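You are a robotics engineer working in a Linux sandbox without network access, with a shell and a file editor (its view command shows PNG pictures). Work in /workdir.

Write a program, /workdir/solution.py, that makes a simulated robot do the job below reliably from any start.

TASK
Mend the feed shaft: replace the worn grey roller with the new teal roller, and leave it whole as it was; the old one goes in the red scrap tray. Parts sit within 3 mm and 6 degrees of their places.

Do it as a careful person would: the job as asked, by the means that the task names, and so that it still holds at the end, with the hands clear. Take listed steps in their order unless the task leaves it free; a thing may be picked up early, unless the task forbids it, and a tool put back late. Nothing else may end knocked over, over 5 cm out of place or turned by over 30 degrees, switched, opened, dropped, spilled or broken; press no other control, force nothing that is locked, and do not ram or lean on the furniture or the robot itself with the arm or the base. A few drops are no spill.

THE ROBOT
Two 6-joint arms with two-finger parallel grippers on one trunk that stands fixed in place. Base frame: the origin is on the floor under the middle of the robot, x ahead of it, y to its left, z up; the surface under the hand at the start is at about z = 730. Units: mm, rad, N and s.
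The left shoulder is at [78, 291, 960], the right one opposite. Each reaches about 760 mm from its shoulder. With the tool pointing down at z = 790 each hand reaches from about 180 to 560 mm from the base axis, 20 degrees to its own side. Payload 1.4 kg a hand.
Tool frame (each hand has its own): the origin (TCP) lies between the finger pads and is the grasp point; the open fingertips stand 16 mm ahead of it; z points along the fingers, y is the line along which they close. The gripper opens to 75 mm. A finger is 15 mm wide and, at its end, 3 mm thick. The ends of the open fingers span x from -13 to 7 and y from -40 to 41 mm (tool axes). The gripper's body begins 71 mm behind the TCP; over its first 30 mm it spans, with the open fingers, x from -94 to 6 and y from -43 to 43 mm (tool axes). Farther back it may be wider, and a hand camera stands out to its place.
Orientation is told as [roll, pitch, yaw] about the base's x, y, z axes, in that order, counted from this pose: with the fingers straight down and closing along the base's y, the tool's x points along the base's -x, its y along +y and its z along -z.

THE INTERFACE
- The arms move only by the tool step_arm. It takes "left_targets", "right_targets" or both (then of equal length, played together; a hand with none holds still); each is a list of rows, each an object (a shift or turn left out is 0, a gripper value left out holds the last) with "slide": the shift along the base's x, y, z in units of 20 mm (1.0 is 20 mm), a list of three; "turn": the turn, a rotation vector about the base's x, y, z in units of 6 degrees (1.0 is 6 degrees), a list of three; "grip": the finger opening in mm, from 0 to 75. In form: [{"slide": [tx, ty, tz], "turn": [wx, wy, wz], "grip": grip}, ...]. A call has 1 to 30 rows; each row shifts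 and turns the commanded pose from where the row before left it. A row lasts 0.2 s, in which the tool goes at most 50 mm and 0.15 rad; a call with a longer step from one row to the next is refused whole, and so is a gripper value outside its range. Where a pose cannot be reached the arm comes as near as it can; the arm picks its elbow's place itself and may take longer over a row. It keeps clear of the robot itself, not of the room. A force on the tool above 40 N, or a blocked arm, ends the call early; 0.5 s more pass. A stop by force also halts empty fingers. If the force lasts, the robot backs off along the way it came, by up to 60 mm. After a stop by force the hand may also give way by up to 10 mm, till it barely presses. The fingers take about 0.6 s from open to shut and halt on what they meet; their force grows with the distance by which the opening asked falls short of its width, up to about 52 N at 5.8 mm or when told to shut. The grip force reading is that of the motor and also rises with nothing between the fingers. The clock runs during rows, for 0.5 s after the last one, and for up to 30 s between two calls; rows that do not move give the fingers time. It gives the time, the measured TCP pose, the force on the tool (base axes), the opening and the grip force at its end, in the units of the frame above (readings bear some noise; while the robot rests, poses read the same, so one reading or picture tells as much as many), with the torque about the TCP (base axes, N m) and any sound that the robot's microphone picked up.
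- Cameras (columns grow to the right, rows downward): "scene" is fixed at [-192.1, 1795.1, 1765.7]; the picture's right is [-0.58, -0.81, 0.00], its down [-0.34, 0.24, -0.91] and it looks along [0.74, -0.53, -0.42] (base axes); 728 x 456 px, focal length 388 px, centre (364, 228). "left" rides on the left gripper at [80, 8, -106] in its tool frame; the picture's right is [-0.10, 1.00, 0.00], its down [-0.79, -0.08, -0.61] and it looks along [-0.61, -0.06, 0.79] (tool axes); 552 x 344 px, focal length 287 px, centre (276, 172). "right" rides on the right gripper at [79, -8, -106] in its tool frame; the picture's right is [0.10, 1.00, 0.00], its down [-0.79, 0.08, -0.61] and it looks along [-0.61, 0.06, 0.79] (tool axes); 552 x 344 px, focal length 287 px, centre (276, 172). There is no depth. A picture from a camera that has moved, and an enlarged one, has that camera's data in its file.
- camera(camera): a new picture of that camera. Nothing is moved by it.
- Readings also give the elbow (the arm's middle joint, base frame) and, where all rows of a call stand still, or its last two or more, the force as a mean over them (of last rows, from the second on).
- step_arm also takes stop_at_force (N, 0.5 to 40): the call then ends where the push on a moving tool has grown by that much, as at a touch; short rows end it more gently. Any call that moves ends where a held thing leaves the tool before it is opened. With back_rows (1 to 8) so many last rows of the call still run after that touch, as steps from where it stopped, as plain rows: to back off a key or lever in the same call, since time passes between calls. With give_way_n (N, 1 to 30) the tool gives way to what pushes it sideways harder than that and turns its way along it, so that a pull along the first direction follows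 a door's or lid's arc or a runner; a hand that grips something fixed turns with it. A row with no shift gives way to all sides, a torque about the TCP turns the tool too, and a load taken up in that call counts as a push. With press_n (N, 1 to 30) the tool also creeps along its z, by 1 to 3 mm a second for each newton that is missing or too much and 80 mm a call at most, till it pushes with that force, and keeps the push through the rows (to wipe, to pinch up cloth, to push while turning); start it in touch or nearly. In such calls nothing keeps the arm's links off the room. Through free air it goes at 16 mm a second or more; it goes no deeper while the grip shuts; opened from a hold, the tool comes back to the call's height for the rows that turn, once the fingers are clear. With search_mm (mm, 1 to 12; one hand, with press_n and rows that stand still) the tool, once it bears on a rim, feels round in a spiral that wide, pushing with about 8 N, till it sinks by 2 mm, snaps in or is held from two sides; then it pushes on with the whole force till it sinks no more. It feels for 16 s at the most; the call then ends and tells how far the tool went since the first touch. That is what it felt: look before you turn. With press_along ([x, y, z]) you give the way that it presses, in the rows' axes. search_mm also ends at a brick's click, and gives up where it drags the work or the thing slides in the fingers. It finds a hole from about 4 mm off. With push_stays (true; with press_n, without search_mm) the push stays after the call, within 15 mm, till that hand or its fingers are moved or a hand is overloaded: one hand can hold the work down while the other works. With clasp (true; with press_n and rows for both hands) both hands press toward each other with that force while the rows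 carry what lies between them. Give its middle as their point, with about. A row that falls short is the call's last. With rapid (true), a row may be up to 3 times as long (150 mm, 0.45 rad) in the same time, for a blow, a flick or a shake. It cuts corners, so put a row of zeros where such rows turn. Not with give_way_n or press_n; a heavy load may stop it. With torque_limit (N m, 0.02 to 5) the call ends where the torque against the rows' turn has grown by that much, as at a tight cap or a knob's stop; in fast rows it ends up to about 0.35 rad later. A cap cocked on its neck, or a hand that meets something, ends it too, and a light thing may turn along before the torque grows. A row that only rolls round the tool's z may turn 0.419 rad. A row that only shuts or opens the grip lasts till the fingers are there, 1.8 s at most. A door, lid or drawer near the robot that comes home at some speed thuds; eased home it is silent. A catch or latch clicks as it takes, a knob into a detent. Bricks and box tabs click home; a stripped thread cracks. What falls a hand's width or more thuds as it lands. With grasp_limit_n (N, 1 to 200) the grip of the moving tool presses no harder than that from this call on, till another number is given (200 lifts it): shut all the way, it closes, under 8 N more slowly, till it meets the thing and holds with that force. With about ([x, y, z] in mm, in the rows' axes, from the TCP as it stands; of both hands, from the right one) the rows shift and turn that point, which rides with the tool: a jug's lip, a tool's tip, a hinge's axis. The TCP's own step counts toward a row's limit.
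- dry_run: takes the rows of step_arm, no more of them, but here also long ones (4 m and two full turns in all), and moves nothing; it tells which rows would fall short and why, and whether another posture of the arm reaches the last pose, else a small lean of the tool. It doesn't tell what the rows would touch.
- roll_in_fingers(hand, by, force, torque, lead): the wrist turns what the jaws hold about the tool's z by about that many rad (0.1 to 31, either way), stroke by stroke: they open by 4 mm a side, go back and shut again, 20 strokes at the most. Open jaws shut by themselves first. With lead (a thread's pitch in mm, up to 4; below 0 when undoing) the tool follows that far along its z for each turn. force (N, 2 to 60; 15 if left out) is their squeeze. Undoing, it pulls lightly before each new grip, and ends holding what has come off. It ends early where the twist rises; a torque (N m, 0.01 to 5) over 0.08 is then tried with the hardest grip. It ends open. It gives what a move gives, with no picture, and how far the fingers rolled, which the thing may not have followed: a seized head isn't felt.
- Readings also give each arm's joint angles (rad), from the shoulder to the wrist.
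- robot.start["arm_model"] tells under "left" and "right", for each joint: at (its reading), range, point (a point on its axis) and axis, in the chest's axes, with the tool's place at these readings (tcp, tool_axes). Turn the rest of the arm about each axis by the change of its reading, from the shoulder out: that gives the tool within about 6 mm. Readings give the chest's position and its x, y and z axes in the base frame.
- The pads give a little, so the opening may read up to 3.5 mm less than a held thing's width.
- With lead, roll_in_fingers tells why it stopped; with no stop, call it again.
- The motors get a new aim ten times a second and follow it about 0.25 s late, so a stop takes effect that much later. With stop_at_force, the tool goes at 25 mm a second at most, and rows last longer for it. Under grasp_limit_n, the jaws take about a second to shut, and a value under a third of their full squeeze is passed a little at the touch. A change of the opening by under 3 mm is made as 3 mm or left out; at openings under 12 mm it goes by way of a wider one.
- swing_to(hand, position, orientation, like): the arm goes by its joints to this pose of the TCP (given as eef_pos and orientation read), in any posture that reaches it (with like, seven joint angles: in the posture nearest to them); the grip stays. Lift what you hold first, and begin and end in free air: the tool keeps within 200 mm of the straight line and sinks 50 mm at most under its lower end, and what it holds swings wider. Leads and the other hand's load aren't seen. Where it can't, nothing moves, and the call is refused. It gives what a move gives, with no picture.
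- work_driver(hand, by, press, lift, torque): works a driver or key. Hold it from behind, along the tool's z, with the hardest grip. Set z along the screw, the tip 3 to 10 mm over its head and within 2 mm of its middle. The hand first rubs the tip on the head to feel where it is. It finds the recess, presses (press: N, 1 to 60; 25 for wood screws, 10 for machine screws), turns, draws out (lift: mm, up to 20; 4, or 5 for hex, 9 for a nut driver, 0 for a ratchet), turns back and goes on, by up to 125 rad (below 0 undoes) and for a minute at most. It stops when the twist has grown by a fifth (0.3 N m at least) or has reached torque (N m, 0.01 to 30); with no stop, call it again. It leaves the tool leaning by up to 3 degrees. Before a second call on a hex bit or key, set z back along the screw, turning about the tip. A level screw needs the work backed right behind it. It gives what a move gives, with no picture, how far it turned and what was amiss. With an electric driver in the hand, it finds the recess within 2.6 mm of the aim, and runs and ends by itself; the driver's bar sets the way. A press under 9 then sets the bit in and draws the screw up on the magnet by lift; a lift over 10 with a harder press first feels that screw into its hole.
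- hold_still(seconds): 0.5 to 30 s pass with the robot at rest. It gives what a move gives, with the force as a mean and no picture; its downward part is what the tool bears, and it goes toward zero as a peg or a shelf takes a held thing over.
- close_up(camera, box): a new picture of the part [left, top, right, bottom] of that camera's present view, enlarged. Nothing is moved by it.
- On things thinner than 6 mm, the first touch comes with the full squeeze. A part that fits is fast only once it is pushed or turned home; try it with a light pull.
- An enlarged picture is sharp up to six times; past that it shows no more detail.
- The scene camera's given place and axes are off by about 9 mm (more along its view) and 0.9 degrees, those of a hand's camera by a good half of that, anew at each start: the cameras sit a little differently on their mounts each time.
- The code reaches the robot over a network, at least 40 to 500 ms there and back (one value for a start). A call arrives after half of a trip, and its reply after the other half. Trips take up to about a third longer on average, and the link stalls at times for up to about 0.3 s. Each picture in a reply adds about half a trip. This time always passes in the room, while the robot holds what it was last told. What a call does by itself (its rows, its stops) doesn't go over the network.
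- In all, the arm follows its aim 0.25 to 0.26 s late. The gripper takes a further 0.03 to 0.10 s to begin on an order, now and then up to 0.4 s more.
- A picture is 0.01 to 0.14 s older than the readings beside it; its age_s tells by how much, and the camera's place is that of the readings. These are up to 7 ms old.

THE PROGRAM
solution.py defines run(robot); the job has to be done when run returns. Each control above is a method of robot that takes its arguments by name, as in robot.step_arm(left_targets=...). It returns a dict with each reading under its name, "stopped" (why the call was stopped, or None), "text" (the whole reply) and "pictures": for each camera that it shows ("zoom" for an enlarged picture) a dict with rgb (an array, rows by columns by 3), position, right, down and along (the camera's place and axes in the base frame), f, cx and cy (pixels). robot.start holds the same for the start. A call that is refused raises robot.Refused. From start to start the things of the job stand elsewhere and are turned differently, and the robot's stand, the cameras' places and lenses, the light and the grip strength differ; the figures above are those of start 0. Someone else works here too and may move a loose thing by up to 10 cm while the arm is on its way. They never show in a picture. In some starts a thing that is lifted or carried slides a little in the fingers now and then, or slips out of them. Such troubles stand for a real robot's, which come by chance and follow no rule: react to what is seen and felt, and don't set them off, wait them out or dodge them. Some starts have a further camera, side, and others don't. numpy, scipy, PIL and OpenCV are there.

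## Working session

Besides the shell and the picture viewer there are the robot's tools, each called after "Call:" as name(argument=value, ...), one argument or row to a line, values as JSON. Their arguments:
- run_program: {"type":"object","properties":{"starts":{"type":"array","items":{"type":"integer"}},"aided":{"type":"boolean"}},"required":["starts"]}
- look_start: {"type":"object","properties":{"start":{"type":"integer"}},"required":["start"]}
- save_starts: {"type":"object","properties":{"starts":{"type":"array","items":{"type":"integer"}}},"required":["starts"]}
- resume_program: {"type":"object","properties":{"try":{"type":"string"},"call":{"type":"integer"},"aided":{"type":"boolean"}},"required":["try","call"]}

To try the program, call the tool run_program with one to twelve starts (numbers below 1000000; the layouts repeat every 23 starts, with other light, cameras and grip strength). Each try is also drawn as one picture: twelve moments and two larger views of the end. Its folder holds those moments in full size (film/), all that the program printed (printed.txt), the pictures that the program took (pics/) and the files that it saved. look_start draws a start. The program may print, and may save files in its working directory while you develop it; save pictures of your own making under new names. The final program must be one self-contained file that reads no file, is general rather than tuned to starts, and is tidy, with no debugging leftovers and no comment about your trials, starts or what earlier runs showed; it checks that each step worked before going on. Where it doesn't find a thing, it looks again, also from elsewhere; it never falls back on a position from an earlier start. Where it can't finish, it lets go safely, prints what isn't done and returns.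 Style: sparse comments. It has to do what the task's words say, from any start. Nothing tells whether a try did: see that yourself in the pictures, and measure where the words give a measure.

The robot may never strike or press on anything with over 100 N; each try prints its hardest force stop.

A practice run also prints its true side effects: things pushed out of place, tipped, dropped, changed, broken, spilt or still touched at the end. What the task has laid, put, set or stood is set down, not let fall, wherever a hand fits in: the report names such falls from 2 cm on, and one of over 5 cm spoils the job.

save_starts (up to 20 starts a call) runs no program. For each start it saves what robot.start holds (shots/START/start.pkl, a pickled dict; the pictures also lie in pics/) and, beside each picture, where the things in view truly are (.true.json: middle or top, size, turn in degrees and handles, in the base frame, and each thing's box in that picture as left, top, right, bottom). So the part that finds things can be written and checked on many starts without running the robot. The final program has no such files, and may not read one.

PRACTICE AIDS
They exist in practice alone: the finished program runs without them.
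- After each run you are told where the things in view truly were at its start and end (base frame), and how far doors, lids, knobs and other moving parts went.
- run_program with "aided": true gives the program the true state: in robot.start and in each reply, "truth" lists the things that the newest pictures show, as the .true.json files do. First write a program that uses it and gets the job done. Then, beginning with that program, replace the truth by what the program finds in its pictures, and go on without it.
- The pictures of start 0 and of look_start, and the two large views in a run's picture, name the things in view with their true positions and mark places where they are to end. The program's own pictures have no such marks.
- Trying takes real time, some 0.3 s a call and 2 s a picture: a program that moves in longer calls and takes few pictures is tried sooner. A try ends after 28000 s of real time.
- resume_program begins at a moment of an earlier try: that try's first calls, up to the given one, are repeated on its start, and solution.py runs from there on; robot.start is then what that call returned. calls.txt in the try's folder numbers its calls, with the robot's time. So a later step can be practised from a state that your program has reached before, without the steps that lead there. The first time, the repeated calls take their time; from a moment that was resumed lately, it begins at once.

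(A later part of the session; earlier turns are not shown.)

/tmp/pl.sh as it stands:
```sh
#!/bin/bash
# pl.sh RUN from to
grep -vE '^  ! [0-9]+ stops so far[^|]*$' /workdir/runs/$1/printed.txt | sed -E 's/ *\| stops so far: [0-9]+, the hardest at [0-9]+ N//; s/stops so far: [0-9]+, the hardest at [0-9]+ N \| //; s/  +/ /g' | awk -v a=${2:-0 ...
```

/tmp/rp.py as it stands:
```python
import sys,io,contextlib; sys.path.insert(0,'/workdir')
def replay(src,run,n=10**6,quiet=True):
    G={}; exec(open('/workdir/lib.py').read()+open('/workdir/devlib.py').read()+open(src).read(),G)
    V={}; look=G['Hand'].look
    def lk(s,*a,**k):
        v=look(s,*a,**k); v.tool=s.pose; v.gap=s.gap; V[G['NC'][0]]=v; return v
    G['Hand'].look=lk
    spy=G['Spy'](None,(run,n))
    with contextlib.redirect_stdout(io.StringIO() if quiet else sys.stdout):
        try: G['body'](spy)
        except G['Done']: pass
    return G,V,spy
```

```bash
cd /workdir; cat /tmp/tc.py; for s in 10 18; do echo == $s; /tmp/pl.sh 041_start$s 150 9999 | grep -v '^ !.*force on' | head -150; done
```

```text
exec(open('/tmp/ld.py').read())
data={}
for run in RUNS:
    log,states,fits=load(run); seen=set()
    for n,vs,shape,pose,q,share in fits:
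        if q<0.53 or len(vs)!=1 or vs[0][0] in seen: continue
        seen.add(vs[0][0]); shape=wet(shape); pose=wet(pose); v=View(rp.picture(G,log,vs[0][0]),wet(vs[0][1]),vs[0][2])
        hsv=cv2.cvtColor(v.smooth,cv2.COLOR_RGB2HSV); br=np.percentile(hsv[...,2],85)
        for col,P in patches(shape,pose.inv(v.camera.p)):
            P=pose(P); P=P[v.shows(P)]
            if len(P)>2: data.setdefault((col,run[9:]),[]).append(np.r_[np.median(v.sample(hsv,v.project(P)),0),br,v.sample(v.colours[col],v.project(P)).mean(),n])
pickle.dump(data,open('/tmp/col.pkl','wb'))
for k in sorted(data):
    d=np.array(data[k]); p=np.percentile(d,[2,50,98],axis=0)
    print(k,len(d),'H',p[:,0].round(0),'S',p[:,1].round(2),'V',p[:,2].round(0),'br',p[1,3].round(0),'fail %.2f'%np.mean(d[:,4]<.5))
== 10
[151] scrap L
[153] find_tray [489.1 246.91 734. ] q [] F [ 3. -1. -1.] gap 34.8
[154] see_load <[ 8.6 1.8 27. ] tilt [-33.3 -6.2] z-0.81 yaw -170> q [0.67 0.68] F [ 3. -1. -1.] gap 34.8
[156] see_load <[ 8.5 1.6 26.7] tilt [-33.2 -6.5] z-0.81 yaw -170> q [0.71 0.72] F [-0. 1. 1.] gap 34.8
 ! 158 stopped in row 22 []
[158] touch_down -1.0 q [] F [ 1. -0. -0.] gap 34.8
[162] find_tray [489.67 245.59 734. ] q [] F [2. 0. 1.] gap 54.9
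[162] pick R teal G(yaw -190 pitch 36)
[166] sight True <[ 519.9 -224.5 734.7] tilt [0.1 0.3] yaw -119> q [0.53] F [-0. -0. 2.] gap 55.8
[170] close_on q [] F [-3. -1. 3.] gap 34.8
[172] see_load <[ 8.6 -1.1 22. ] tilt [-33.3 5.7] z-0.81 yaw 171> q [0.65 0.64] F [ 1. 0. -2.] gap 34.8
[172] set_down R <[ 471.2 -143.5 739. ] tilt [0.1 0.1] yaw 161>
[174] see_load <[ 8.8 -1.6 21.6] tilt [-33.3 5.8] z-0.81 yaw 171> q [0.29 0.31 0.35] F [-0. -0. 1.] gap 34.8
 ! 176 stopped in row 11 []
[176] touch_down -2.3 q [] F [-1. 1. 1.] gap 34.8
[179] sight True <[ 470.3 -141.8 737.2] tilt [0.2 0.2] yaw 163> q [0.52] F [ 0. -0. -1.] gap 54.9
[179] pick L teal G(yaw -180 pitch 36)
 ! 182 left hand out of reach, approached as far as the arm can: row 15 (row 15: the arm can't take that pose from this posture; short by 6.0 mm and 0.0 rad) 
[184] sight False None q [0.57] F [-1. 1. 2.] gap 54.9
Setback: the new teal roller isn't where it was
[184] recover
[193] seated False q [0.11]
[193] find_stand <[541.4 97.4 731.5] tilt [0.1 0.1] yaw 136> [489.67 245.59 734. ] 0 q [0.98 0.97 0.11]
[193] find teal
[198] inspect True <[ 467.8 -143.4 737.8] tilt [-0. 0.1] yaw 162> q [0.2 0.33 0.23]
[198] pick L teal G(yaw -180 pitch 36)
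[202] sight False None q [0.54] F [-1. 3. 1.] gap 55.8
Setback: the new teal roller isn't where it was
[202] recover
[211] seated False q [0.12]
[211] find_stand <[540.2 95.9 730. ] tilt [0.2 0.1] yaw 136> [489.67 245.59 734. ] 0 q [0.99 0.99 0.12]
[211] find teal
[216] inspect True <[ 468.2 -143.1 737.6] tilt [-0.1 0.2] yaw 162> q [0.3 0.21 0.24]
[216] pick L teal G(yaw -180 pitch 36)
[220] sight False None q [0.59] F [ 0. -0. 1.] gap 55.8
Setback: the new teal roller isn't where it was
[220] recover
[229] seated False q [0.13]
[229] find_stand <[541.6 97.6 731.2] tilt [0.2 0. ] yaw 136> [489.67 245.59 734. ] 0 q [0.99 1. 0.13]
[229] find teal
[234] inspect True <[ 468.3 -142.6 736.6] tilt [-0. 0.1] yaw 162> q [0.28 0.32 0.24]
[234] pick L teal G(yaw -180 pitch 36)
[238] sight False None q [0.56] F [-0. 1. 1.] gap 55.8
Setback: the new teal roller isn't where it was
[238] recover
[247] seated False q [0.12]
[247] find_stand <[540.8 96.4 730.4] tilt [0.1 0.2] yaw 136> [489.67 245.59 734. ] 0 q [0.97 1. 0.12]
[247] find teal
[252] inspect True <[ 468.5 -143.2 737. ] tilt [-0.1 0.2] yaw 162> q [0.23 0.3 0.19]
[252] pick L teal G(yaw -180 pitch 36)
[256] sight False None q [0.58] F [0. 0. 2.] gap 55.8
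Setback: the new teal roller isn't where it was
[256] recover
[265] seated False q [0.1]
[265] find_stand <[540.9 96.7 730.6] tilt [0.2 0.2] yaw 136> [489.67 245.59 734. ] 0 q [0.99 1. 0.1 ]
[265] find teal
[270] inspect True <[ 468.4 -142.8 736.7] tilt [-0.1 0.2] yaw 162> q [0.35 0.21 0.26]
[270] pick L teal G(yaw -180 pitch 36)
[274] sight False None q [0.55] F [ 0. -0. 1.] gap 55.8
Setback: the new teal roller isn't where it was
[274] recover
[283] seated False q [0.12]
[283] find_stand <[541.4 97.6 731.3] tilt [0.1 0. ] yaw 136> [489.67 245.59 734. ] 0 q [0.93 0.98 0.12]
[283] find teal
[288] inspect True <[ 468.2 -143. 737.3] tilt [-0.1 0.1] yaw 162> q [0.51 0.34 0.46]
[288] pick L teal G(yaw -180 pitch 36)
[292] sight False None q [0.57] F [-0. -1. 1.] gap 55.8
Setback: the new teal roller isn't where it was
[292] recover
 ! 293 left hand out of reach, approached as far as the arm can: row 7 (row 7: the arm can't take that pose from this posture; short by 8.0 mm and 0.0 rad) 
[301] seated False q [0.11]
[301] find_stand <[540. 95.3 729.9] tilt [0.1 0.1] yaw 136> [489.67 245.59 734. ] 0 q [0.98 0.99 0.11]
[301] find teal
[306] inspect True <[ 468.2 -143.2 737.3] tilt [-0.1 0.3] yaw 162> q [0.32 0.28 0.24]
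[306] pick L teal G(yaw -180 pitch 36)
[310] sight False None q [0.57] F [-1. 1. 3.] gap 55.8
Setback: the new teal roller isn't where it was
[310] recover
[319] seated False q [0.11]
[319] find_stand <[541.4 97.3 731.1] tilt [0.2 0.1] yaw 136> [489.67 245.59 734. ] 0 q [0.98 0.99 0.11]
[319] find teal
[324] inspect True <[ 468.2 -142.8 736.8] tilt [-0.1 0.1] yaw 162> q [0.27 0.28 0.28]
[324] pick L teal G(yaw -180 pitch 36)
 ! 327 left hand out of reach, approached as far as the arm can: row 15 (row 15: the arm can't take that pose from this posture; short by 4.0 mm and 0.0 rad) 
[329] sight False None q [0.55] F [0. 1. 1.] gap 55.8
Setback: the new teal roller isn't where it was
[329] recover
[338] seated False q [0.1]
[338] find_stand <[540.9 97.4 730.6] tilt [0.2 0.1] yaw 136> [489.67 245.59 734. ] 0 q [0.95 0.98 0.1 ]
[338] find teal
[343] inspect True <[ 468.4 -142.8 736.7] tilt [-0.1 0.1] yaw 162> q [0.33 0.17 0.26]
[343] pick L teal G(yaw -180 pitch 36)
[347] sight False None q [0.56] F [ 1. -1. 2.] gap 55.8
Setback: the new teal roller isn't where it was
[347] recover
[356] seated False q [0.13]
[356] find_stand <[540.2 94.9 730. ] tilt [0.1 0.1] yaw 136> [489.67 245.59 734. ] 0 q [0.96 0.99 0.13]
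[356] find teal
[361] inspect True <[ 468.1 -143.5 737.3] tilt [-0.1 0.3] yaw 162> q [0.43 0.19 0.29]
[361] pick L teal G(yaw -180 pitch 36)
[365] sight True <[ 477.3 -140.4 743.8] tilt [-0. 0.2] yaw 162> q [0.56] F [-1. 1. 2.] gap 55.8
[371] close_on q [] F [-3. 3. -1.] gap 34.8
[373] see_load <[ 7.1 0.2 27. ] tilt [-33.8 -0.1] z-0.81 yaw -179> q [0.26 0.24 0.24] F [ 4. -5. -1.] gap 34.8
[373] put_on L
[377] sight_stand q [0.94] F [-3. -4. -0.] gap 75.0
[379] see_load <[ 7.1 0.2 27. ] tilt [-33.8 -0.1] z-0.81 yaw -179> q [0.21 0.21 0.26] F [-0. -0. 1.] gap 34.8
[382] gauge <[ -2.5 2.8 133.1] tilt [0.2 0.2] yaw -0> q [0.9 0.9 0.51] F [ 0. -1. 2.] gap 34.8
[386] gauge <[ 0.3 -0.3 128.8] tilt [-0. 0.1] yaw 0> q [0.97 0.88 0.48] F [-1. -1. 0.] gap 34.8
[387] feel_down <[-0.4 0.3 49.2] tilt [ 0.3 -0.3] yaw -0> q [] F [-1. -0. 1.] gap 34.8
[388] feel_down <[-0.6 0.5 29.9] tilt [ 0.3 -0.3] yaw -0> q [] F [-4. 0. 8.] gap 34.8
[391] sight_stand q [0.76] F [ 3. -3. -2.] gap 54.9
[391] seated True q [0.66]
[391] pick L spacer G(yaw -160 pitch 30)
[395] sight True <[513.2 -85. 743.9] tilt [-0. -0.] yaw 120> q [0.81] F [-4. 4. 0.] gap 34.8
[399] close_on q [] F [ 2. -1. 2.] gap 13.5
[401] see_load <[ 7.8 2.5 20.8] tilt [-26.9 -9.7] z-0.87 yaw -160> q [0.76 0.76] F [-1. 1. -2.] gap 13.5
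[401] put_on L
[405] sight_stand q [0.9] F [ 0. -1. 2.] gap 75.0
[407] see_load <[ 7.2 2.6 20.9] tilt [-26.9 -9.7] z-0.87 yaw -160> q [0.89 0.86] F [ 4. -2. 1.] gap 13.5
[410] gauge <[ 2.2 1.1 128.9] tilt [-0.2 -0.6] yaw 0> q [0.94 0.85 0.61] F [ 2. -0. -0.] gap 13.5
[414] gauge <[ 0.6 0.8 130.4] tilt [ 0.2 -0.1] yaw 0> q [0.89 0.89 0.57] F [1. 0. 1.] gap 13.5
 ! 415 the left tool went since the first touch: [0.2, 0.1, -0.1] 
[415] feel_down <[ 0.5 -1. 60.3] tilt [0.8 0. ] yaw -0> q [] F [-7. 2. 8.] gap 13.5
[418] sight_stand q [0.83] F [ 3. -1. -2.] gap 33.6
[418] seated True q [0.73]
[418] pick L feed G(yaw -160 pitch 30)
[422] sight True <[484.2 -0.8 732.6] tilt [0. 0.] yaw 124> q [0.82] F [-0. 0. 2.] gap 43.5
[428] close_on q [] F [ 0. -1. 1.] gap 22.8
[430] see_load <[ 7. 2.5 24. ] tilt [-26.7 -9.9] z-0.87 yaw -159> q [0.74 0.75] F [-1. 0. -2.] gap 22.8
[430] put_on L
[434] sight_stand q [0.9] F [ 0. -0. 2.] gap 75.0
[436] see_load <[ 6.6 2.5 23.8] tilt [-26.7 -9.9] z-0.87 yaw -159> q [0.69 0.71] F [ 5. -2. 0.] gap 22.8
[439] gauge <[ 4.2 2.5 128.7] tilt [-0.3 -0.3] yaw 0> q [0.81 0.9 0.66] F [ 2. -1. 0.] gap 22.8
[443] gauge <[ -1. 0.3 132.8] tilt [ 0.1 -0.1] yaw 0> q [0.86 0.9 0.55] F [-0. 0. 1.] gap 22.8
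 ! 444 the left tool went since the first touch: [-0.4, 0.8, -46.3] | stopped in row 3 (left hand): it sank and bears again, or is held from two sides 
[444] feel_down <[-0.8 -0.1 77.5] tilt [1.4 0.3] yaw 0> q [] F [-0. 0. 3.] gap 22.8
[447] sight_stand q [0.78] F [ 4. -1. -1.] gap 42.6
[447] seated True q [0.8]
[447] pick L gear G(yaw -160 pitch 30)
[451] sight True <[442.3 42.9 732.4] tilt [-0.1 -0.2] yaw 136> q [0.84] F [-1. -0. 2.] gap 53.7
[457] close_on q [] F [ 1. -0. 2.] gap 32.4
[459] see_load <[ 6.5 2.2 17.6] tilt [-27.2 -9.7] z-0.86 yaw -161> q [0.73 0.78] F [ 1. 1. -1.] gap 32.4
[459] put_on L
[463] sight_stand q [0.86] F [0. 0. 2.] gap 75.0
[465] see_load <[ 6.7 2.3 17.8] tilt [-27.2 -9.7] z-0.86 yaw -161> q [0.73 0.77] F [-5. 3. -0.] gap 32.4
[468] gauge <[ 4.4 -0.7 130.5] tilt [0. 0.1] yaw 0> q [0.8 0.85 0.71] F [-0. 0. 2.] gap 32.4
[472] gauge <[ -4.9 -1.2 125.6] tilt [-0.1 0.1] yaw 0> q [0.81 0.9 0.68] F [ 1. -0. 1.] gap 32.4
[476] gauge <[ 2.8 1.6 128.8] tilt [-0.2 0. ] yaw 0> q [0.8 0.87 0.64] F [ 1. -1. 0.] gap 32.4
[480] gauge <[ -0.1 1.3 128.9] tilt [0.2 0.1] yaw -0> q [0.8 0.9 0.65] F [-6. 3. -1.] gap 32.4
 ! 481 the left tool went since the first touch: [0.5, -0.1, 0.1] 
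== 18
[151] see_load <[ 8. -4. 26.7] tilt [-30.7 13.4] z-0.81 yaw 157> q [0.11 0.28 0.27] F [-5. 2. 0.] gap 35.0
 ! 153 stopped in row 10 []
 ! 154 stopped in row 2 ( []
 ! 155 stopped in row 12 []
[155] touch_down 1.6 q [] F [ 3. -1. 1.] gap 35.0
[159] find_tray [615.28 123.31 734. ] q [] F [ 4. -1. 1.] gap 54.7
[159] pick R teal G(yaw -90 pitch 36)
[163] sight True <[ 395. -176.5 736.1] tilt [0.1 0.1] yaw 96> q [0.7] F [-1. 0. 3.] gap 47.9
[167] close_on q [] F [-0. 1. 1.] gap 27.4
[169] see_load <[-3.8 9.3 27.4] tilt [ 0.9 -33.8] z-0.81 yaw -89> q [0.66 0.66] F [-0. -0. -3.] gap 27.4
[169] put_on R
[173] sight_stand q [0.97] F [-0. 1. 2.] gap 74.9
[175] see_load <[-4.1 7.9 26.3] tilt [ 0.5 -33.8] z-0.81 yaw -89> q [0.28 0.39 0.38] F [-4. -2. -0.] gap 27.4
[178] gauge <[ -2.8 -0.4 131.9] tilt [-0.1 0.3] yaw 0> q [0.93 0.93 0.71] F [2. 1. 1.] gap 27.4
[182] gauge <[ -0.5 0.4 130.1] tilt [-0.1 0.3] yaw 0> q [0.94 0.92 0.65] F [0. 0. 1.] gap 27.4
 ! 183 the right tool went since the first touch: [0.0, -0.1, -0.4] 
[183] feel_down <[ -0.9 0.7 120.2] tilt [0.6 2.6] yaw -0> q [] F [2. 0. 8.] gap 27.4
[185] see_load <[-4.6 9.6 27.3] tilt [ 1.7 -33.7] z-0.81 yaw -87> q [0.68 0.68] F [-4. -2. -1.] gap 27.4
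[188] gauge <[ -2.8 4.1 128.7] tilt [-0.1 -1.5] yaw -0> q [0.96 0.95 0.66] F [-5. -2. -1.] gap 27.4
[192] gauge <[ 0.7 5.9 123.3] tilt [-0.3 -1.4] yaw 0> q [0.97 0.92 0.59] F [ 4. 2. -0.] gap 27.4
[196] gauge <[ -0.5 1.5 127.5] tilt [ 0.1 -0.4] yaw 0> q [0.95 0.92 0.66] F [1. 1. 0.] gap 27.4
 ! 197 the right tool went since the first touch: [0.1, -0.3, -0.6] 
[197] feel_down <[ -1.9 2.5 119.4] tilt [0.7 2.7] yaw -0> q [] F [4. 2. 8.] gap 27.4
[198] feel_down <[ -1.6 2.2 119.3] tilt [0.4 2.5] yaw 0> q [] F [-0. -0. 6.] gap 27.4
[200] feel_down <[ -1.5 1.8 118.3] tilt [0.6 2.9] yaw 1> q [] F [-4. -4. 10.] gap 27.4
[202] feel_down <[ -1.4 0.4 118.4] tilt [0.6 3.3] yaw 1> q [] F [-1. -1. 9.] gap 27.4
[204] feel_down <[ -2. -0.3 118.1] tilt [0.7 3.5] yaw 0> q [] F [ 0. -1. 12.] gap 27.4
 ! 205 right hand out of reach, approached as far as the arm can: row 1 (row 1: the arm can't take that pose from this posture; short by 0.0 mm and 0.052 rad) 
Setback: the shaft isn't where it was
[207] recover
[218] find_stand <[524.6 -17. 730.6] tilt [0. 0.] yaw 78> [615.28 123.31 734. ] 1 q [0.45 0.18 0.28]
[218] pick R spacer G(yaw -120 pitch 10)
[222] sight True <[ 305.3 -128.6 739.6] tilt [-0.4 -0.2] yaw 160> q [0.86] F [ 0. -0. 1.] gap 34.6
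[230] close_on q [] F [1. 0. 0.] gap 13.3
[232] see_load <[ 1.6 3.2 19.9] tilt [-4.6 -8.5] z-0.99 yaw -117> q [0.5 0.56 0.45] F [-0. 1. -2.] gap 13.3
[232] set_down R <[426.6 39. 730. ] tilt [-0.1 0.1] yaw 163>
Setback: the right hand didn't get where it should
[233] recover
Setback: the feed shaft wasn't found again
[247] recover
Setback: the feed shaft wasn't found again
[260] recover
Setback: the feed shaft wasn't found again
[273] recover
Setback: the feed shaft wasn't found again
[286] recover
Setback: the feed shaft wasn't found again
[299] recover
Setback: the feed shaft wasn't found again
[312] recover
Setback: the feed shaft wasn't found again
[325] recover
Setback: the feed shaft wasn't found again
[338] recover
Setback: the feed shaft wasn't found again
[351] recover
[360] find_stand <[525. -41.7 728.6] tilt [0. 0.] yaw -101> [615.28 123.31 734. ] 1 q [0.41 0.23 0.3 ]
[360] set_down R <[455. 14.3 730. ] tilt [-0.2 0.2] yaw 159>
[363] see_load <[ 1.7 2.8 19.3] tilt [-4.6 -8.5] z-0.99 yaw -117> q [0.69 0.71] F [-4. -7. 2.] gap 13.3
 ! 365 stopped in row 3 ( []
 ! 366 stopped in row 3 ( []
 ! 367 stopped in row 3 ( []
[367] touch_down 36.1 q [] F [-1. -1. 1.] gap 13.3
Setback: something is in the way of the spacer
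 ! 370 right hand out of reach, approached as far as the arm can: row 9 (row 9: the arm can't take that pose from this posture; short by 15.0 mm and 0.0 rad) 
[370] set_down R <[455. 14.3 730. ] tilt [-0.2 0.2] yaw 159>
[372] see_load <[ 1.8 3.1 19.3] tilt [-4.6 -8.5] z-0.99 yaw -117> q [0.79 0.78] F [ 1. -2. 6.] gap 13.3
 ! 374 stopped in row 2 ( []
 ! 375 stopped in row 3 ( []
 ! 376 stopped in row 4 ( []
[376] touch_down 36.1 q [] F [2. 0. 1.] gap 13.3
Setback: something is in the way of the spacer
[377] undone ["the spacer isn't on the shaft", "the feed roller isn't on the shaft", "the gear isn't on the shaft", "the cap isn't on the shaft"] setbacks 12
[377] cpu 47 MB 304
```

```bash
cd /workdir; cat rp.py | head -60; cat /tmp/rd.py; python3 /tmp/rd.py runs/041_start18 176 207 right
```

```text
"""rp.py RUN call[:k,k|:b] ... [cN] [xS] : draws the fits that RUN made at those calls to v/a.png (N columns, crop share S)."""
import sys,pickle,numpy as np
def namespace():
    G={}; exec(open('/workdir/lib.py').read()+'\n'+open('/workdir/devlib.py').read(),G); return G
def picture(G,log,call):
    p=list(log[call][2]['pictures'].values())[0]
    return dict(p,rgb=G['cv2'].imdecode(np.frombuffer(p['rgb'],'u1'),1),call=call)
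if __name__=='__main__':
    G=namespace(); run=sys.argv[1]; log=pickle.load(open(run+'/rec.pkl','rb')); fits=pickle.load(open(run+'/states.pkl','rb'))[1]
    cols=next((int(a[1:]) for a in sys.argv[2:] if a[0]=='c'),3); crop=next((float(a[1:]) for a in sys.argv[2:] if a[0]=='x'),1); ims=[]
    for c in [a for a in sys.argv[2:] if a[0].isdigit()]:
        c,_,k=c.partition(':'); fs=[f for f in fits if f[0]==int(c)]
        fs=[max(fs,key=lambda f:f[4])] if k=='b' else [fs[int(x)] for x in k.split(',')] if k else fs
        for n,vs,shape,pose,q,share in fs:
            shape,pose=G['wet'](shape),G['wet'](pose)
            for call,cam,blocks in vs:
                im=G['overlay'](G['View'](picture(G,log,call),G['wet'](cam),blocks),shape,pose)
                m=int(im.shape[1]*(1-crop)/2); im=im[:,m:im.shape[1]-m].copy()
                G['cv2'].putText(im,'%d q%.2f'%(call,q),(3,14),0,.5,(0,255,255)); ims.append(im)
            print(n,G['ps'](pose),'q %.2f share %.2f'%(q,share))
    G['sheet'](ims,'/workdir/v/a.png',min(cols,len(ims)))
import pickle,sys,numpy as np
np.set_printoptions(precision=1,suppress=True,linewidth=200)
log=pickle.load(open(sys.argv[1]+'/rec.pkl','rb'))
side=sys.argv[4] if len(sys.argv)>4 else 'left'
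for i in range(int(sys.argv[2]),int(sys.argv[3])+1):
    n,kw,r=log[i]
    if n!='step_arm': print(i,n); continue
    rows=kw.get(side+'_targets',[])
    sl=sum((np.array(x.get('slide',[0,0,0.])) for x in rows),np.zeros(3))*20; tu=sum((np.array(x.get('turn',[0,0,0.])) for x in rows),np.zeros(3))*6
    print(i,len(rows),'cmd',sl,tu,'pos',np.array(r[side+'_eef_pos']),np.degrees(r[side+'_orientation']),'F',np.array(r[side+'_ft_force']),r[side+'_wrist_torque'],'gap',r[side+'_finger_gap'],r[side+'_finger_force'],r['stopped'] or '')
176 3 cmd [ 0.3  1.6 -6.8] [-0.2  0.2 -0.6] pos [442.   31.1 895.6] [ -0.9 -38.5  96.4] F [2.2 1.4 0.6] [-0.06, 0.01, 0.01] gap 27.4 57.0 
177 close_up
178 close_up
179 1 cmd [-2.9 -1.2  3.8] [-0.1 -0.  -0.1] pos [438.6  31.  898.9] [ -0.9 -38.5  96.6] F [-3.  -1.8 -0.4] [0.05, -0.02, 0.01] gap 27.4 57.0 
180 4 cmd [ 0.  0. -8.] [ 0.  0. -0.] pos [439.1  30.5 893.7] [ -0.9 -38.5  96.5] F [0.3 0.2 0.6] [-0.03, 0.04, 0.02] gap 27.4 57.2 
181 close_up
182 close_up
183 3 cmd [0. 0. 0.] [0. 0. 0.] pos [439.2  29.  883.7] [ -2.  -40.8  96.6] F [2.2 0.3 8. ] [0.02, 0.08, -0.01] gap 27.4 57.1 
184 5 cmd [-0.8  1.9 17.9] [-2.6  0.5  0.2] pos [436.8  25.4 895.8] [ -0.1 -36.3  96. ] F [-3.5 -2.3 -0.7] [0.06, 0.0, 0.0] gap 27.4 56.2 
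185 close_up
186 3 cmd [ 4.8  2.  -2.1] [ 0.8 -0.4  1.9] pos [442.2  26.8 892.1] [ -1.  -36.7  98.1] F [-5.2 -1.9 -0.8] [-0.03, -0.01, -0.03] gap 27.4 56.8 
187 close_up
188 close_up
189 1 cmd [-3.3  0.7  4.2] [0.6 0.  0.1] pos [439.6  26.4 893.3] [ -0.8 -36.8  98.2] F [ 4.6  3.  -0.7] [-0.02, -0.02, -0.04] gap 27.4 56.6 
190 4 cmd [ 0.1  0.  -8. ] [-0. -0.  0.] pos [437.8  26.4 887.4] [ -0.6 -36.8  98.2] F [ 4.2  2.2 -0.4] [-0.05, -0.09, 0.04] gap 27.4 57.1 
191 close_up
192 close_up
193 1 cmd [-0.3  4.1 11.5] [ 1.  -0.2 -0.1] pos [438.4  30.6 896.7] [ -1.3 -37.7  98.7] F [ 1.5  1.  -1.2] [-0.02, -0.1, 0.01] gap 27.4 57.3 
194 4 cmd [ 0.  0. -8.] [-0.  0.  0.] pos [437.9  30.6 891.6] [ -1.3 -37.7  98.7] F [1.  0.7 0.3] [-0.06, 0.0, -0.02] gap 27.4 57.0 
195 close_up
196 close_up
197 3 cmd [0. 0. 0.] [0. 0. 0.] pos [439.3  28.  883.4] [ -2.4 -40.8  99.1] F [3.9 1.5 7.8] [0.04, 0.09, 0.01] gap 27.4 56.8 
198 30 cmd [0. 0. 0.] [0. 0. 0.] pos [439.2  28.4 883.2] [ -2.1 -40.6  99.4] F [-0.1 -0.3  6.1] [0.06, 0.03, 0.0] gap 27.4 57.3 
199 6 cmd [-0. -0.  2.] [ 0. -0. -0.] pos [439.7  27.6 883.7] [ -2.2 -40.7  99.4] F [-3.9 -1.1  2. ] [0.11, 0.0, -0.02] gap 27.4 56.9 
200 30 cmd [0. 0. 0.] [0. 0. 0.] pos [439.   28.6 882.2] [ -2.4 -40.9  99.7] F [-4.4 -3.8  9.6] [0.02, 0.04, -0.02] gap 27.4 57.5 
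201 6 cmd [-0. -0.  2.] [ 0. -0. -0.] pos [439.3  29.  883. ] [ -2.6 -41.   99.8] F [-3.2 -2.5  4.3] [0.08, 0.03, -0.03] gap 27.4 56.4 
202 30 cmd [0. 0. 0.] [0. 0. 0.] pos [438.8  29.8 882.3] [ -2.4 -41.4  99.8] F [-0.9 -1.4  8.6] [0.05, 0.12, 0.0] gap 27.4 57.3 
203 6 cmd [-0. -0.  2.] [ 0. -0. -0.] pos [439.2  30.6 882.7] [ -2.3 -41.2  99.3] F [-2.7 -3.   7.3] [0.1, 0.08, -0.02] gap 27.4 57.4 
204 30 cmd [0. 0. 0.] [0. 0. 0.] pos [439.2  30.4 882. ] [ -2.5 -41.6  99.5] F [ 0.3 -0.6 11.9] [0.0, 0.15, -0.02] gap 27.4 56.4 
205 3 cmd [0. 0. 0.] [0. 0. 0.] pos [438.9  31.2 882.8] [ -2.5 -42.   99.6] F [-1.6 -0.9 -1.1] [0.03, 0.01, 0.01] gap 47.5 0.2 
206 5 cmd [  6.9 -49.9   3. ] [ 0.  -0.2 -0.1] pos [442.8 -28.9 871.5] [ -2.5 -41.4  99.3] F [ 3.9  2.1 -0.3] [-0.01, -0.03, -0.02] gap 47.5 0.0 
207 close_up
```

```bash
cd /workdir; for s in 2 3 5 10 12 13; do echo == $s; n=$(grep -n 'pick L cap' runs/041_start$s/printed.txt | head -1 | sed -E 's/.*\[([0-9]+)\].*/\1/'); /tmp/pl.sh 041_start$s ${n:-9999} 9999 | grep -vE 'find_stand|find_tray|seated False|sight_stand|close_on|touch_down|stopped in row [0-9]+ \(? ?\[\]' | cut -c1-120 | head -48; done; cat /tmp/cap.py
```

```text
== 2
[398] seated True q [0.86]
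[398] pick L cap G(yaw 80 pitch 30)
[402] sight True <[424.8 38.3 733.8] tilt [-0. 0.] yaw -106> q [0.77] F [0. 0. 2.] gap 36.7
[410] see_load <[-0.6 -6.1 20.6] tilt [ 5.3 28.2] z-0.87 yaw 79> q [0.96 0.96] F [ 2. -2. -1.] gap 15.8
[410] put_on L
[416] see_load <[-1.4 -6.2 20.5] tilt [ 5.3 28.2] z-0.87 yaw 79> q [0.96 0.96] F [-1. 2. 1.] gap 15.8
[419] gauge <[ -2. -1.1 133.2] tilt [1.2 0.6] yaw -0> q [0.87 0.84 1. ] F [ 0. -0. 2.] gap 15.8
[423] gauge <[ -1.2 3.2 126.9] tilt [ 0.8 -0.1] yaw -0> q [0.87 0.81 1. ] F [-1. 2. 1.] gap 15.8
[427] gauge <[ -0.1 0.1 127.6] tilt [-0.1 0.3] yaw -0> q [0.92 0.81 0.97] F [ 0. -2. 2.] gap 15.8
 ! 428 the left tool went since the first touch: [-0.1, 0.2, -3.9] 
[428] feel_down <[ 1.2 0.5 117. ] tilt [-0.5 -0.5] yaw 0> q [] F [-5. 5. 7.] gap 15.8
[431] seated True q [0.88]
[431] press_cap L
 ! 449 stopped in row 5 (left hand): the force on the tool passed its limit at 41 N (the readings are from after the sto
Setback: the cap hasn't snapped home
[451] recover
[460] press_cap L
 ! 473 heard: snap 
[475] check
[487] undone [] setbacks 2
[487] cpu 69 MB 295
== 3
[349] seated True q [0.83]
[349] pick L cap G(yaw -190 pitch 30)
[353] sight True <[389.7 -29.3 733.1] tilt [-0. 0.] yaw 145> q [0.65] F [ 0. -0. 2.] gap 37.1
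[361] see_load <[ 5.4 -0.8 20.3] tilt [-28.2 5.2] z-0.87 yaw 169> q [0.87 0.86] F [ 0. 0. -1.] gap 15.5
[361] put_on L
[367] see_load <[ 6.2 -1.3 20.4] tilt [-28.2 5.2] z-0.87 yaw 169> q [0.94 0.95] F [ 0. -0. 1.] gap 15.5
[370] gauge <[ -1.7 -0.2 128.5] tilt [-0.2 0.1] yaw 0> q [0.7 0.78 0.88] F [ 3. -2. 1.] gap 15.5
[374] gauge <[ 0.2 0.2 126.8] tilt [-0.1 0.1] yaw 0> q [0.68 0.75 0.78] F [ 3. -2. 1.] gap 15.5
 ! 375 the left tool went since the first touch: [0.0, 0.4, -4.1] 
[375] feel_down <[ 0. -0.1 117.3] tilt [0.1 0.2] yaw -1> q [] F [-6. 7. 4.] gap 15.5
[378] seated True q [0.83]
[378] press_cap L
 ! 387 heard: snap 
[389] check
[401] undone [] setbacks 1
[401] cpu 56 MB 306
== 5
[288] seated True q [0.71]
[288] pick L cap G(yaw -210 pitch 30)
[292] sight True <[387.7 124.3 734.6] tilt [-0. -0.] yaw -178> q [0.73] F [ 0. -0. 1.] gap 36.8
[298] see_load <[ 7.3 -4. 20.3] tilt [-24.7 14.6] z-0.86 yaw 149> q [0.96 0.96] F [ 0. -0. -2.] gap 15.5
[298] put_on L
[304] see_load <[ 7.8 -4. 20.6] tilt [-24.7 14.6] z-0.86 yaw 149> q [0.97 0.96] F [-0. 1. 2.] gap 15.5
[307] gauge <[ -0.4 -0.4 131.8] tilt [0.4 0.5] yaw 0> q [0.86 0.8 0.58] F [-1. 1. 1.] gap 15.5
[311] gauge <[ -0.1 1.3 128.6] tilt [0.1 0.2] yaw -0> q [0.81 0.83 0.69] F [-1. -1. 2.] gap 15.5
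 ! 312 the left tool went since the first touch: [0.6, -0.5, -1.7] 
[312] feel_down <[ -1.3 3.1 125.6] tilt [ 4.5 -1.3] yaw 0> q [] F [ 2. -1. 8.] gap 15.5
[314] see_load <[ 9.7 -5.2 19.2] tilt [-32.3 19. ] z-0.76 yaw 149> q [0.55 0.95] F [-4. 1. -0.] gap 15.5
[317] gauge <[ 15.9 -5.4 121.6] tilt [-3.4 1.5] yaw -1> q [0.82 0.78 0.57] F [ 3. -1. -0.] gap 15.5
[321] gauge <[ 15.9 -4.1 121.5] tilt [-4.1 0.6] yaw -0> q [0.77 0.78 0.64] F [-2. 0. 3.] gap 15.5
[325] gauge <[ 0. 3.2 126.2] tilt [ 0.5 -0.2] yaw 0> q [0.33 0.33 0.65] F [-1. 1. 5.] gap 15.5
[329] gauge <[ -5.7 -1. 131.5] tilt [ 0.8 -0.5] yaw 0> q [0.88 0.8 0.68] F [-3. 1. 1.] gap 15.5
[333] gauge <[ -1.4 -0.7 127.7] tilt [0.2 0.1] yaw -0> q [0.84 0.76 0.68] F [1. 1. 1.] gap 15.5
 ! 334 the left tool went since the first touch: [0.5, 0.4, -2.3] 
[334] feel_down <[ -5.1 -0.3 124.4] tilt [ 6.2 -2. ] yaw 0> q [] F [ 3. -1. 6.] gap 15.5
[336] see_load <[ 19.3 -11.8 19.2] tilt [-37.2 21.8] z-0.66 yaw 149> q [0.47 0.19 0.73] F [-2. 0. -0.] gap 15.5
[339] gauge <[ 8. -3.2 125.7] tilt [-2.2 0.9] yaw -1> q [0.36 0.32 0.69] F [ 4. -4. -1.] gap 15.5
[343] gauge <[ 17.3 -6.3 116.7] tilt [-3.6 1.4] yaw -0> q [0.85 0.83 0.61] F [0. 0. 2.] gap 15.5
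[347] gauge <[ 2.4 -3.2 125.1] tilt [-1.1 0.7] yaw 0> q [0.87 0.83 0.73] F [0. 0. 2.] gap 15.5
[351] gauge <[ 0.9 -2. 125.3] tilt [-0.3 0.3] yaw -0> q [0.86 0.83 0.69] F [-0. 1. 1.] gap 15.5
[355] gauge <[ -1.3 0.9 127.7] tilt [-0.3 0.2] yaw -0> q [0.86 0.84 0.63] F [0. 0. 2.] gap 15.5
 ! 356 the left tool went since the first touch: [-1.4, 0.7, -1.3] 
[356] feel_down <[ -5.9 1.5 117.1] tilt [ 4.7 -2.1] yaw -0> q [] F [-3. -0. 6.] gap 15.5
[359] seated True q [0.83]
[359] press_cap L
 ! 377 stopped in row 4 (left hand): the force on the tool passed its limit at 40 N (the readings are from after the sto
Setback: the cap hasn't snapped home
[379] recover
[388] press_cap L
 ! 402 stopped in row 2 (left hand): the force on the tool passed its limit at 47 N (the readings are from after the sto
Setback: the cap hasn't snapped home
[404] recover
[413] take_off cap
[424] hold_stand <[434.1 45. 759.4] tilt [34.5 31.8] z-0.57 yaw -47> q [] F [-1. 0. 11.] gap 0.0
 ! 434 heard: snap 
 ! 440 heard: pop 
[440] pull_cap q [] F [-0. 0. -1.] gap 16.0
[445] set_down L <[401.3 136.5 730.1] tilt [-0.3 -0.5] yaw 153>
[447] see_load <[ 1.5 0.4 14. ] tilt [-28. 4.9] z-0.87 yaw 169> q [0.64 0.71] F [ 0. -0. 2.] gap 16.0
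[454] sight True <[403.1 135.1 735.2] tilt [-0.3 -0.5] yaw 153> q [0.74] F [ 0. -1. -2.] gap 35.9
[454] pick L cap G(yaw -190 pitch 30)
[457] sight True <[402.6 136.2 735. ] tilt [-0. -0.] yaw 164> q [0.78] F [ 0. -1. -1.] gap 35.9
[465] see_load <[ 7.5 -1. 20.1] tilt [-28.5 5.1] z-0.86 yaw 169> q [0.96 0.95] F [ 0. -0. -3.] gap 15.3
[465] put_on L
[471] see_load <[ 7.7 -1.1 21. ] tilt [-28.5 5.1] z-0.86 yaw 169> q [0.75 0.79] F [-0. 0. 1.] gap 15.3
== 10
[484] seated True q [0.8]
[484] pick L cap G(yaw -160 pitch 30)
[488] sight True <[457.1 122.2 735.2] tilt [-0. -0.] yaw 136> q [0.77] F [ 3. -1. -0.] gap 37.2
[498] see_load <[ 5.3 2.2 21.8] tilt [-26.8 -10.1] z-0.87 yaw -159> q [0.99 0.99] F [-0. -1. -2.] gap 15.9
[498] put_on L
[504] see_load <[ 5.1 2.1 21.5] tilt [-26.8 -10.1] z-0.87 yaw -159> q [0.86 0.9 ] F [-0. 0. 1.] gap 15.9
[507] gauge <[ -1.8 0.2 126.5] tilt [ 0.2 -0.1] yaw 0> q [0.82 0.8 0.69] F [0. 0. 2.] gap 15.9
[511] gauge <[ -1. 0.2 126.8] tilt [-0.1 -0.1] yaw -0> q [0.82 0.79 0.65] F [-6. 3. -1.] gap 15.9
 ! 512 the left tool went since the first touch: [0.0, 0.0, -3.7] 
[512] feel_down <[ -0.5 0.9 117.6] tilt [0.1 0.7] yaw -1> q [] F [ 2. -1. 7.] gap 15.9
[515] seated True q [0.49]
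[515] press_cap L
Setback: the cap hasn't snapped home
[534] recover
[543] press_cap L
Setback: the cap hasn't snapped home
[562] undone ["the cap isn't pressed home"] setbacks 12
[562] cpu 169 MB 329
== 12
[305] seated True q [0.78]
[305] pick L cap G(yaw -200 pitch 30)
[309] sight True <[401.7 -15.5 734.9] tilt [-0. 0.] yaw 157> q [0.86] F [ 2. -2. -1.] gap 36.8
[315] see_load <[ 5.8 -1.8 21.9] tilt [-26.6 9.8] z-0.87 yaw 159> q [0.95 0.95] F [ 4. -2. -2.] gap 15.2
[315] put_on L
[321] see_load <[ 6.2 -1.7 21.6] tilt [-26.6 9.8] z-0.87 yaw 159> q [0.93 0.93] F [-4. 3. -0.] gap 15.6
[324] gauge <[ 1.9 0.9 128.5] tilt [0.2 0.5] yaw 0> q [0.8 0.7 0.58] F [ 2. -1. 1.] gap 15.6
[328] gauge <[ -1.4 -0.1 127.7] tilt [-0. 0.2] yaw 0> q [0.75 0.7 0.76] F [ 1. -1. 2.] gap 15.6
 ! 329 the left tool went since the first touch: [-0.1, 0.8, -5.2] 
[329] feel_down <[ -0.8 -1.3 116.1] tilt [ 1. -1.1] yaw -1> q [] F [-7. 4. 9.] gap 15.6
[332] seated True q [0.96]
[332] press_cap L
 ! 344 heard: snap 
[346] check
[358] undone [] setbacks 0
[358] cpu 55 MB 330
== 13
[300] seated True q [0.82]
[300] pick L cap G(yaw 50 pitch 30)
[304] sight True <[365.9 -22.4 733.3] tilt [0. 0.] yaw -97> q [0.72] F [-0. -1. 1.] gap 37.2
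[310] see_load <[-1.6 -2.6 17.6] tilt [18.4 22. ] z-0.87 yaw 50> q [0.91 0.96] F [ 0. 0. -2.] gap 15.6
[310] put_on L
[316] see_load <[-1.6 -2.3 17.6] tilt [18.4 22. ] z-0.87 yaw 50> q [0.97 0.97] F [-0. -0. 1.] gap 15.6
[319] gauge <[ 3. 3.1 131.1] tilt [-0.1 -0.1] yaw 0> q [0.69 0.77 0.68] F [-0. 1. 1.] gap 15.6
[323] gauge <[ 0.8 -0.5 128.4] tilt [0. 0.1] yaw 0> q [0.77 0.78 0.61] F [-0. 0. 2.] gap 15.6
 ! 324 the left tool went since the first touch: [0.4, 0.6, -4.1] 
[324] feel_down <[ 0.6 -0.2 117.6] tilt [-0.3 -0.4] yaw -1> q [] F [-4. 3. 6.] gap 15.6
[327] seated True q [0.86]
[327] press_cap L
 ! 341 stopped in row 4 (left hand): the force on the tool passed its limit at 41 N (the readings are from after the sto
Setback: the cap hasn't snapped home
[343] recover
[352] press_cap L
 ! 365 stopped in row 5 (left hand): the force on the tool passed its limit at 42 N (the readings are from after the sto
Setback: the cap hasn't snapped home
[367] recover
[376] take_off cap
[385] hold_stand <[409.1 30.3 759.5] tilt [34.1 32.2] z-0.57 yaw -47> q [] F [-1. -1. 10.] gap 0.0
 ! 391 heard: snap 
 ! 397 heard: pop 
[397] pull_cap q [] F [ 0. -1. -1.] gap 15.8
[402] set_down L <[376.2 -17.3 730.2] tilt [1. 1.] yaw -85>
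[404] see_load <[-1.8 -1.8 16.2] tilt [21. 19.] z-0.87 yaw 45> q [0.9 0.97] F [-2. 2. 0.] gap 15.8
[411] sight True <[377.9 -18.7 737.6] tilt [1. 1.] yaw -85> q [0.72] F [ 0. -0. -2.] gap 35.8
[411] pick L cap G(yaw 40 pitch 30)
[414] sight True <[378.2 -18.4 737.5] tilt [-0. 0.] yaw -85> q [0.66] F [ 1. -1. -1.] gap 35.8
[422] see_load <[-4.4 -3.7 20.2] tilt [21.8 18.8] z-0.87 yaw 42> q [0.93 0.97] F [ 0. 0. -2.] gap 15.5
[422] put_on L
[428] see_load <[-4.6 -4.1 20.4] tilt [21.8 18.8] z-0.87 yaw 42> q [0.97 0.97] F [0. 0. 1.] gap 15.5
[431] gauge <[ 3.5 4.8 130.8] tilt [ 0.4 -0.5] yaw 0> q [0.71 0.78 0.79] F [-4. 2. 0.] gap 15.5
[435] gauge <[ 1.7 -1.3 128.2] tilt [ 0.4 -0.1] yaw -0> q [0.7 0.8 0.8] F [-0. 1. 0.] gap 15.5
[439] gauge <[ -1. -0. 127.1] tilt [0.4 0. ] yaw -0> q [0.7 0.77 0.75] F [-3. 1. 0.] gap 15.5
 ! 440 the left tool went since the first touch: [0.2, 0.1, -0.1] 
[440] feel_down <[ -0.6 0.4 117.8] tilt [-0.9 -0.1] yaw -1> q [] F [0. 1. 7.] gap 15.5
[443] seated True q [0.82]
[443] press_cap L
 ! 462 stopped in row 2 (left hand): the force on the tool passed its limit at 43 N (the readings are from after the sto
Setback: the cap hasn't snapped home
[464] recover
[473] press_cap L
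 ! 488 stopped in row 4 (left hand): the force on the tool passed its limit at 42 N (the readings are from after the sto
Setback: the cap hasn't snapped home
[490] recover
[499] take_off cap
[508] hold_stand <[410.4 32.3 759.8] tilt [34.1 32.3] z-0.57 yaw -47> q [] F [-4. -2. 10.] gap 0.0
import pickle,sys,numpy as np
np.set_printoptions(precision=1,suppress=True,linewidth=200)
log=pickle.load(open(sys.argv[1]+'/rec.pkl','rb')); side='left'
a=int(sys.argv[2]); p0=None
for i in range(a,int(sys.argv[3])+1):
    n,kw,r=log[i]
    if n!='step_arm': continue
    p=np.array(r[side+'_eef_pos']); o=np.degrees(r[side+'_orientation'])
    if p0 is None: p0,o0=p,o; print(i,p,o)
    print(i,p-p0,o-o0,'F',np.array(r[side+'_ft_force']).round(0),r[side+'_wrist_torque'],'snap' in r['text'])
```

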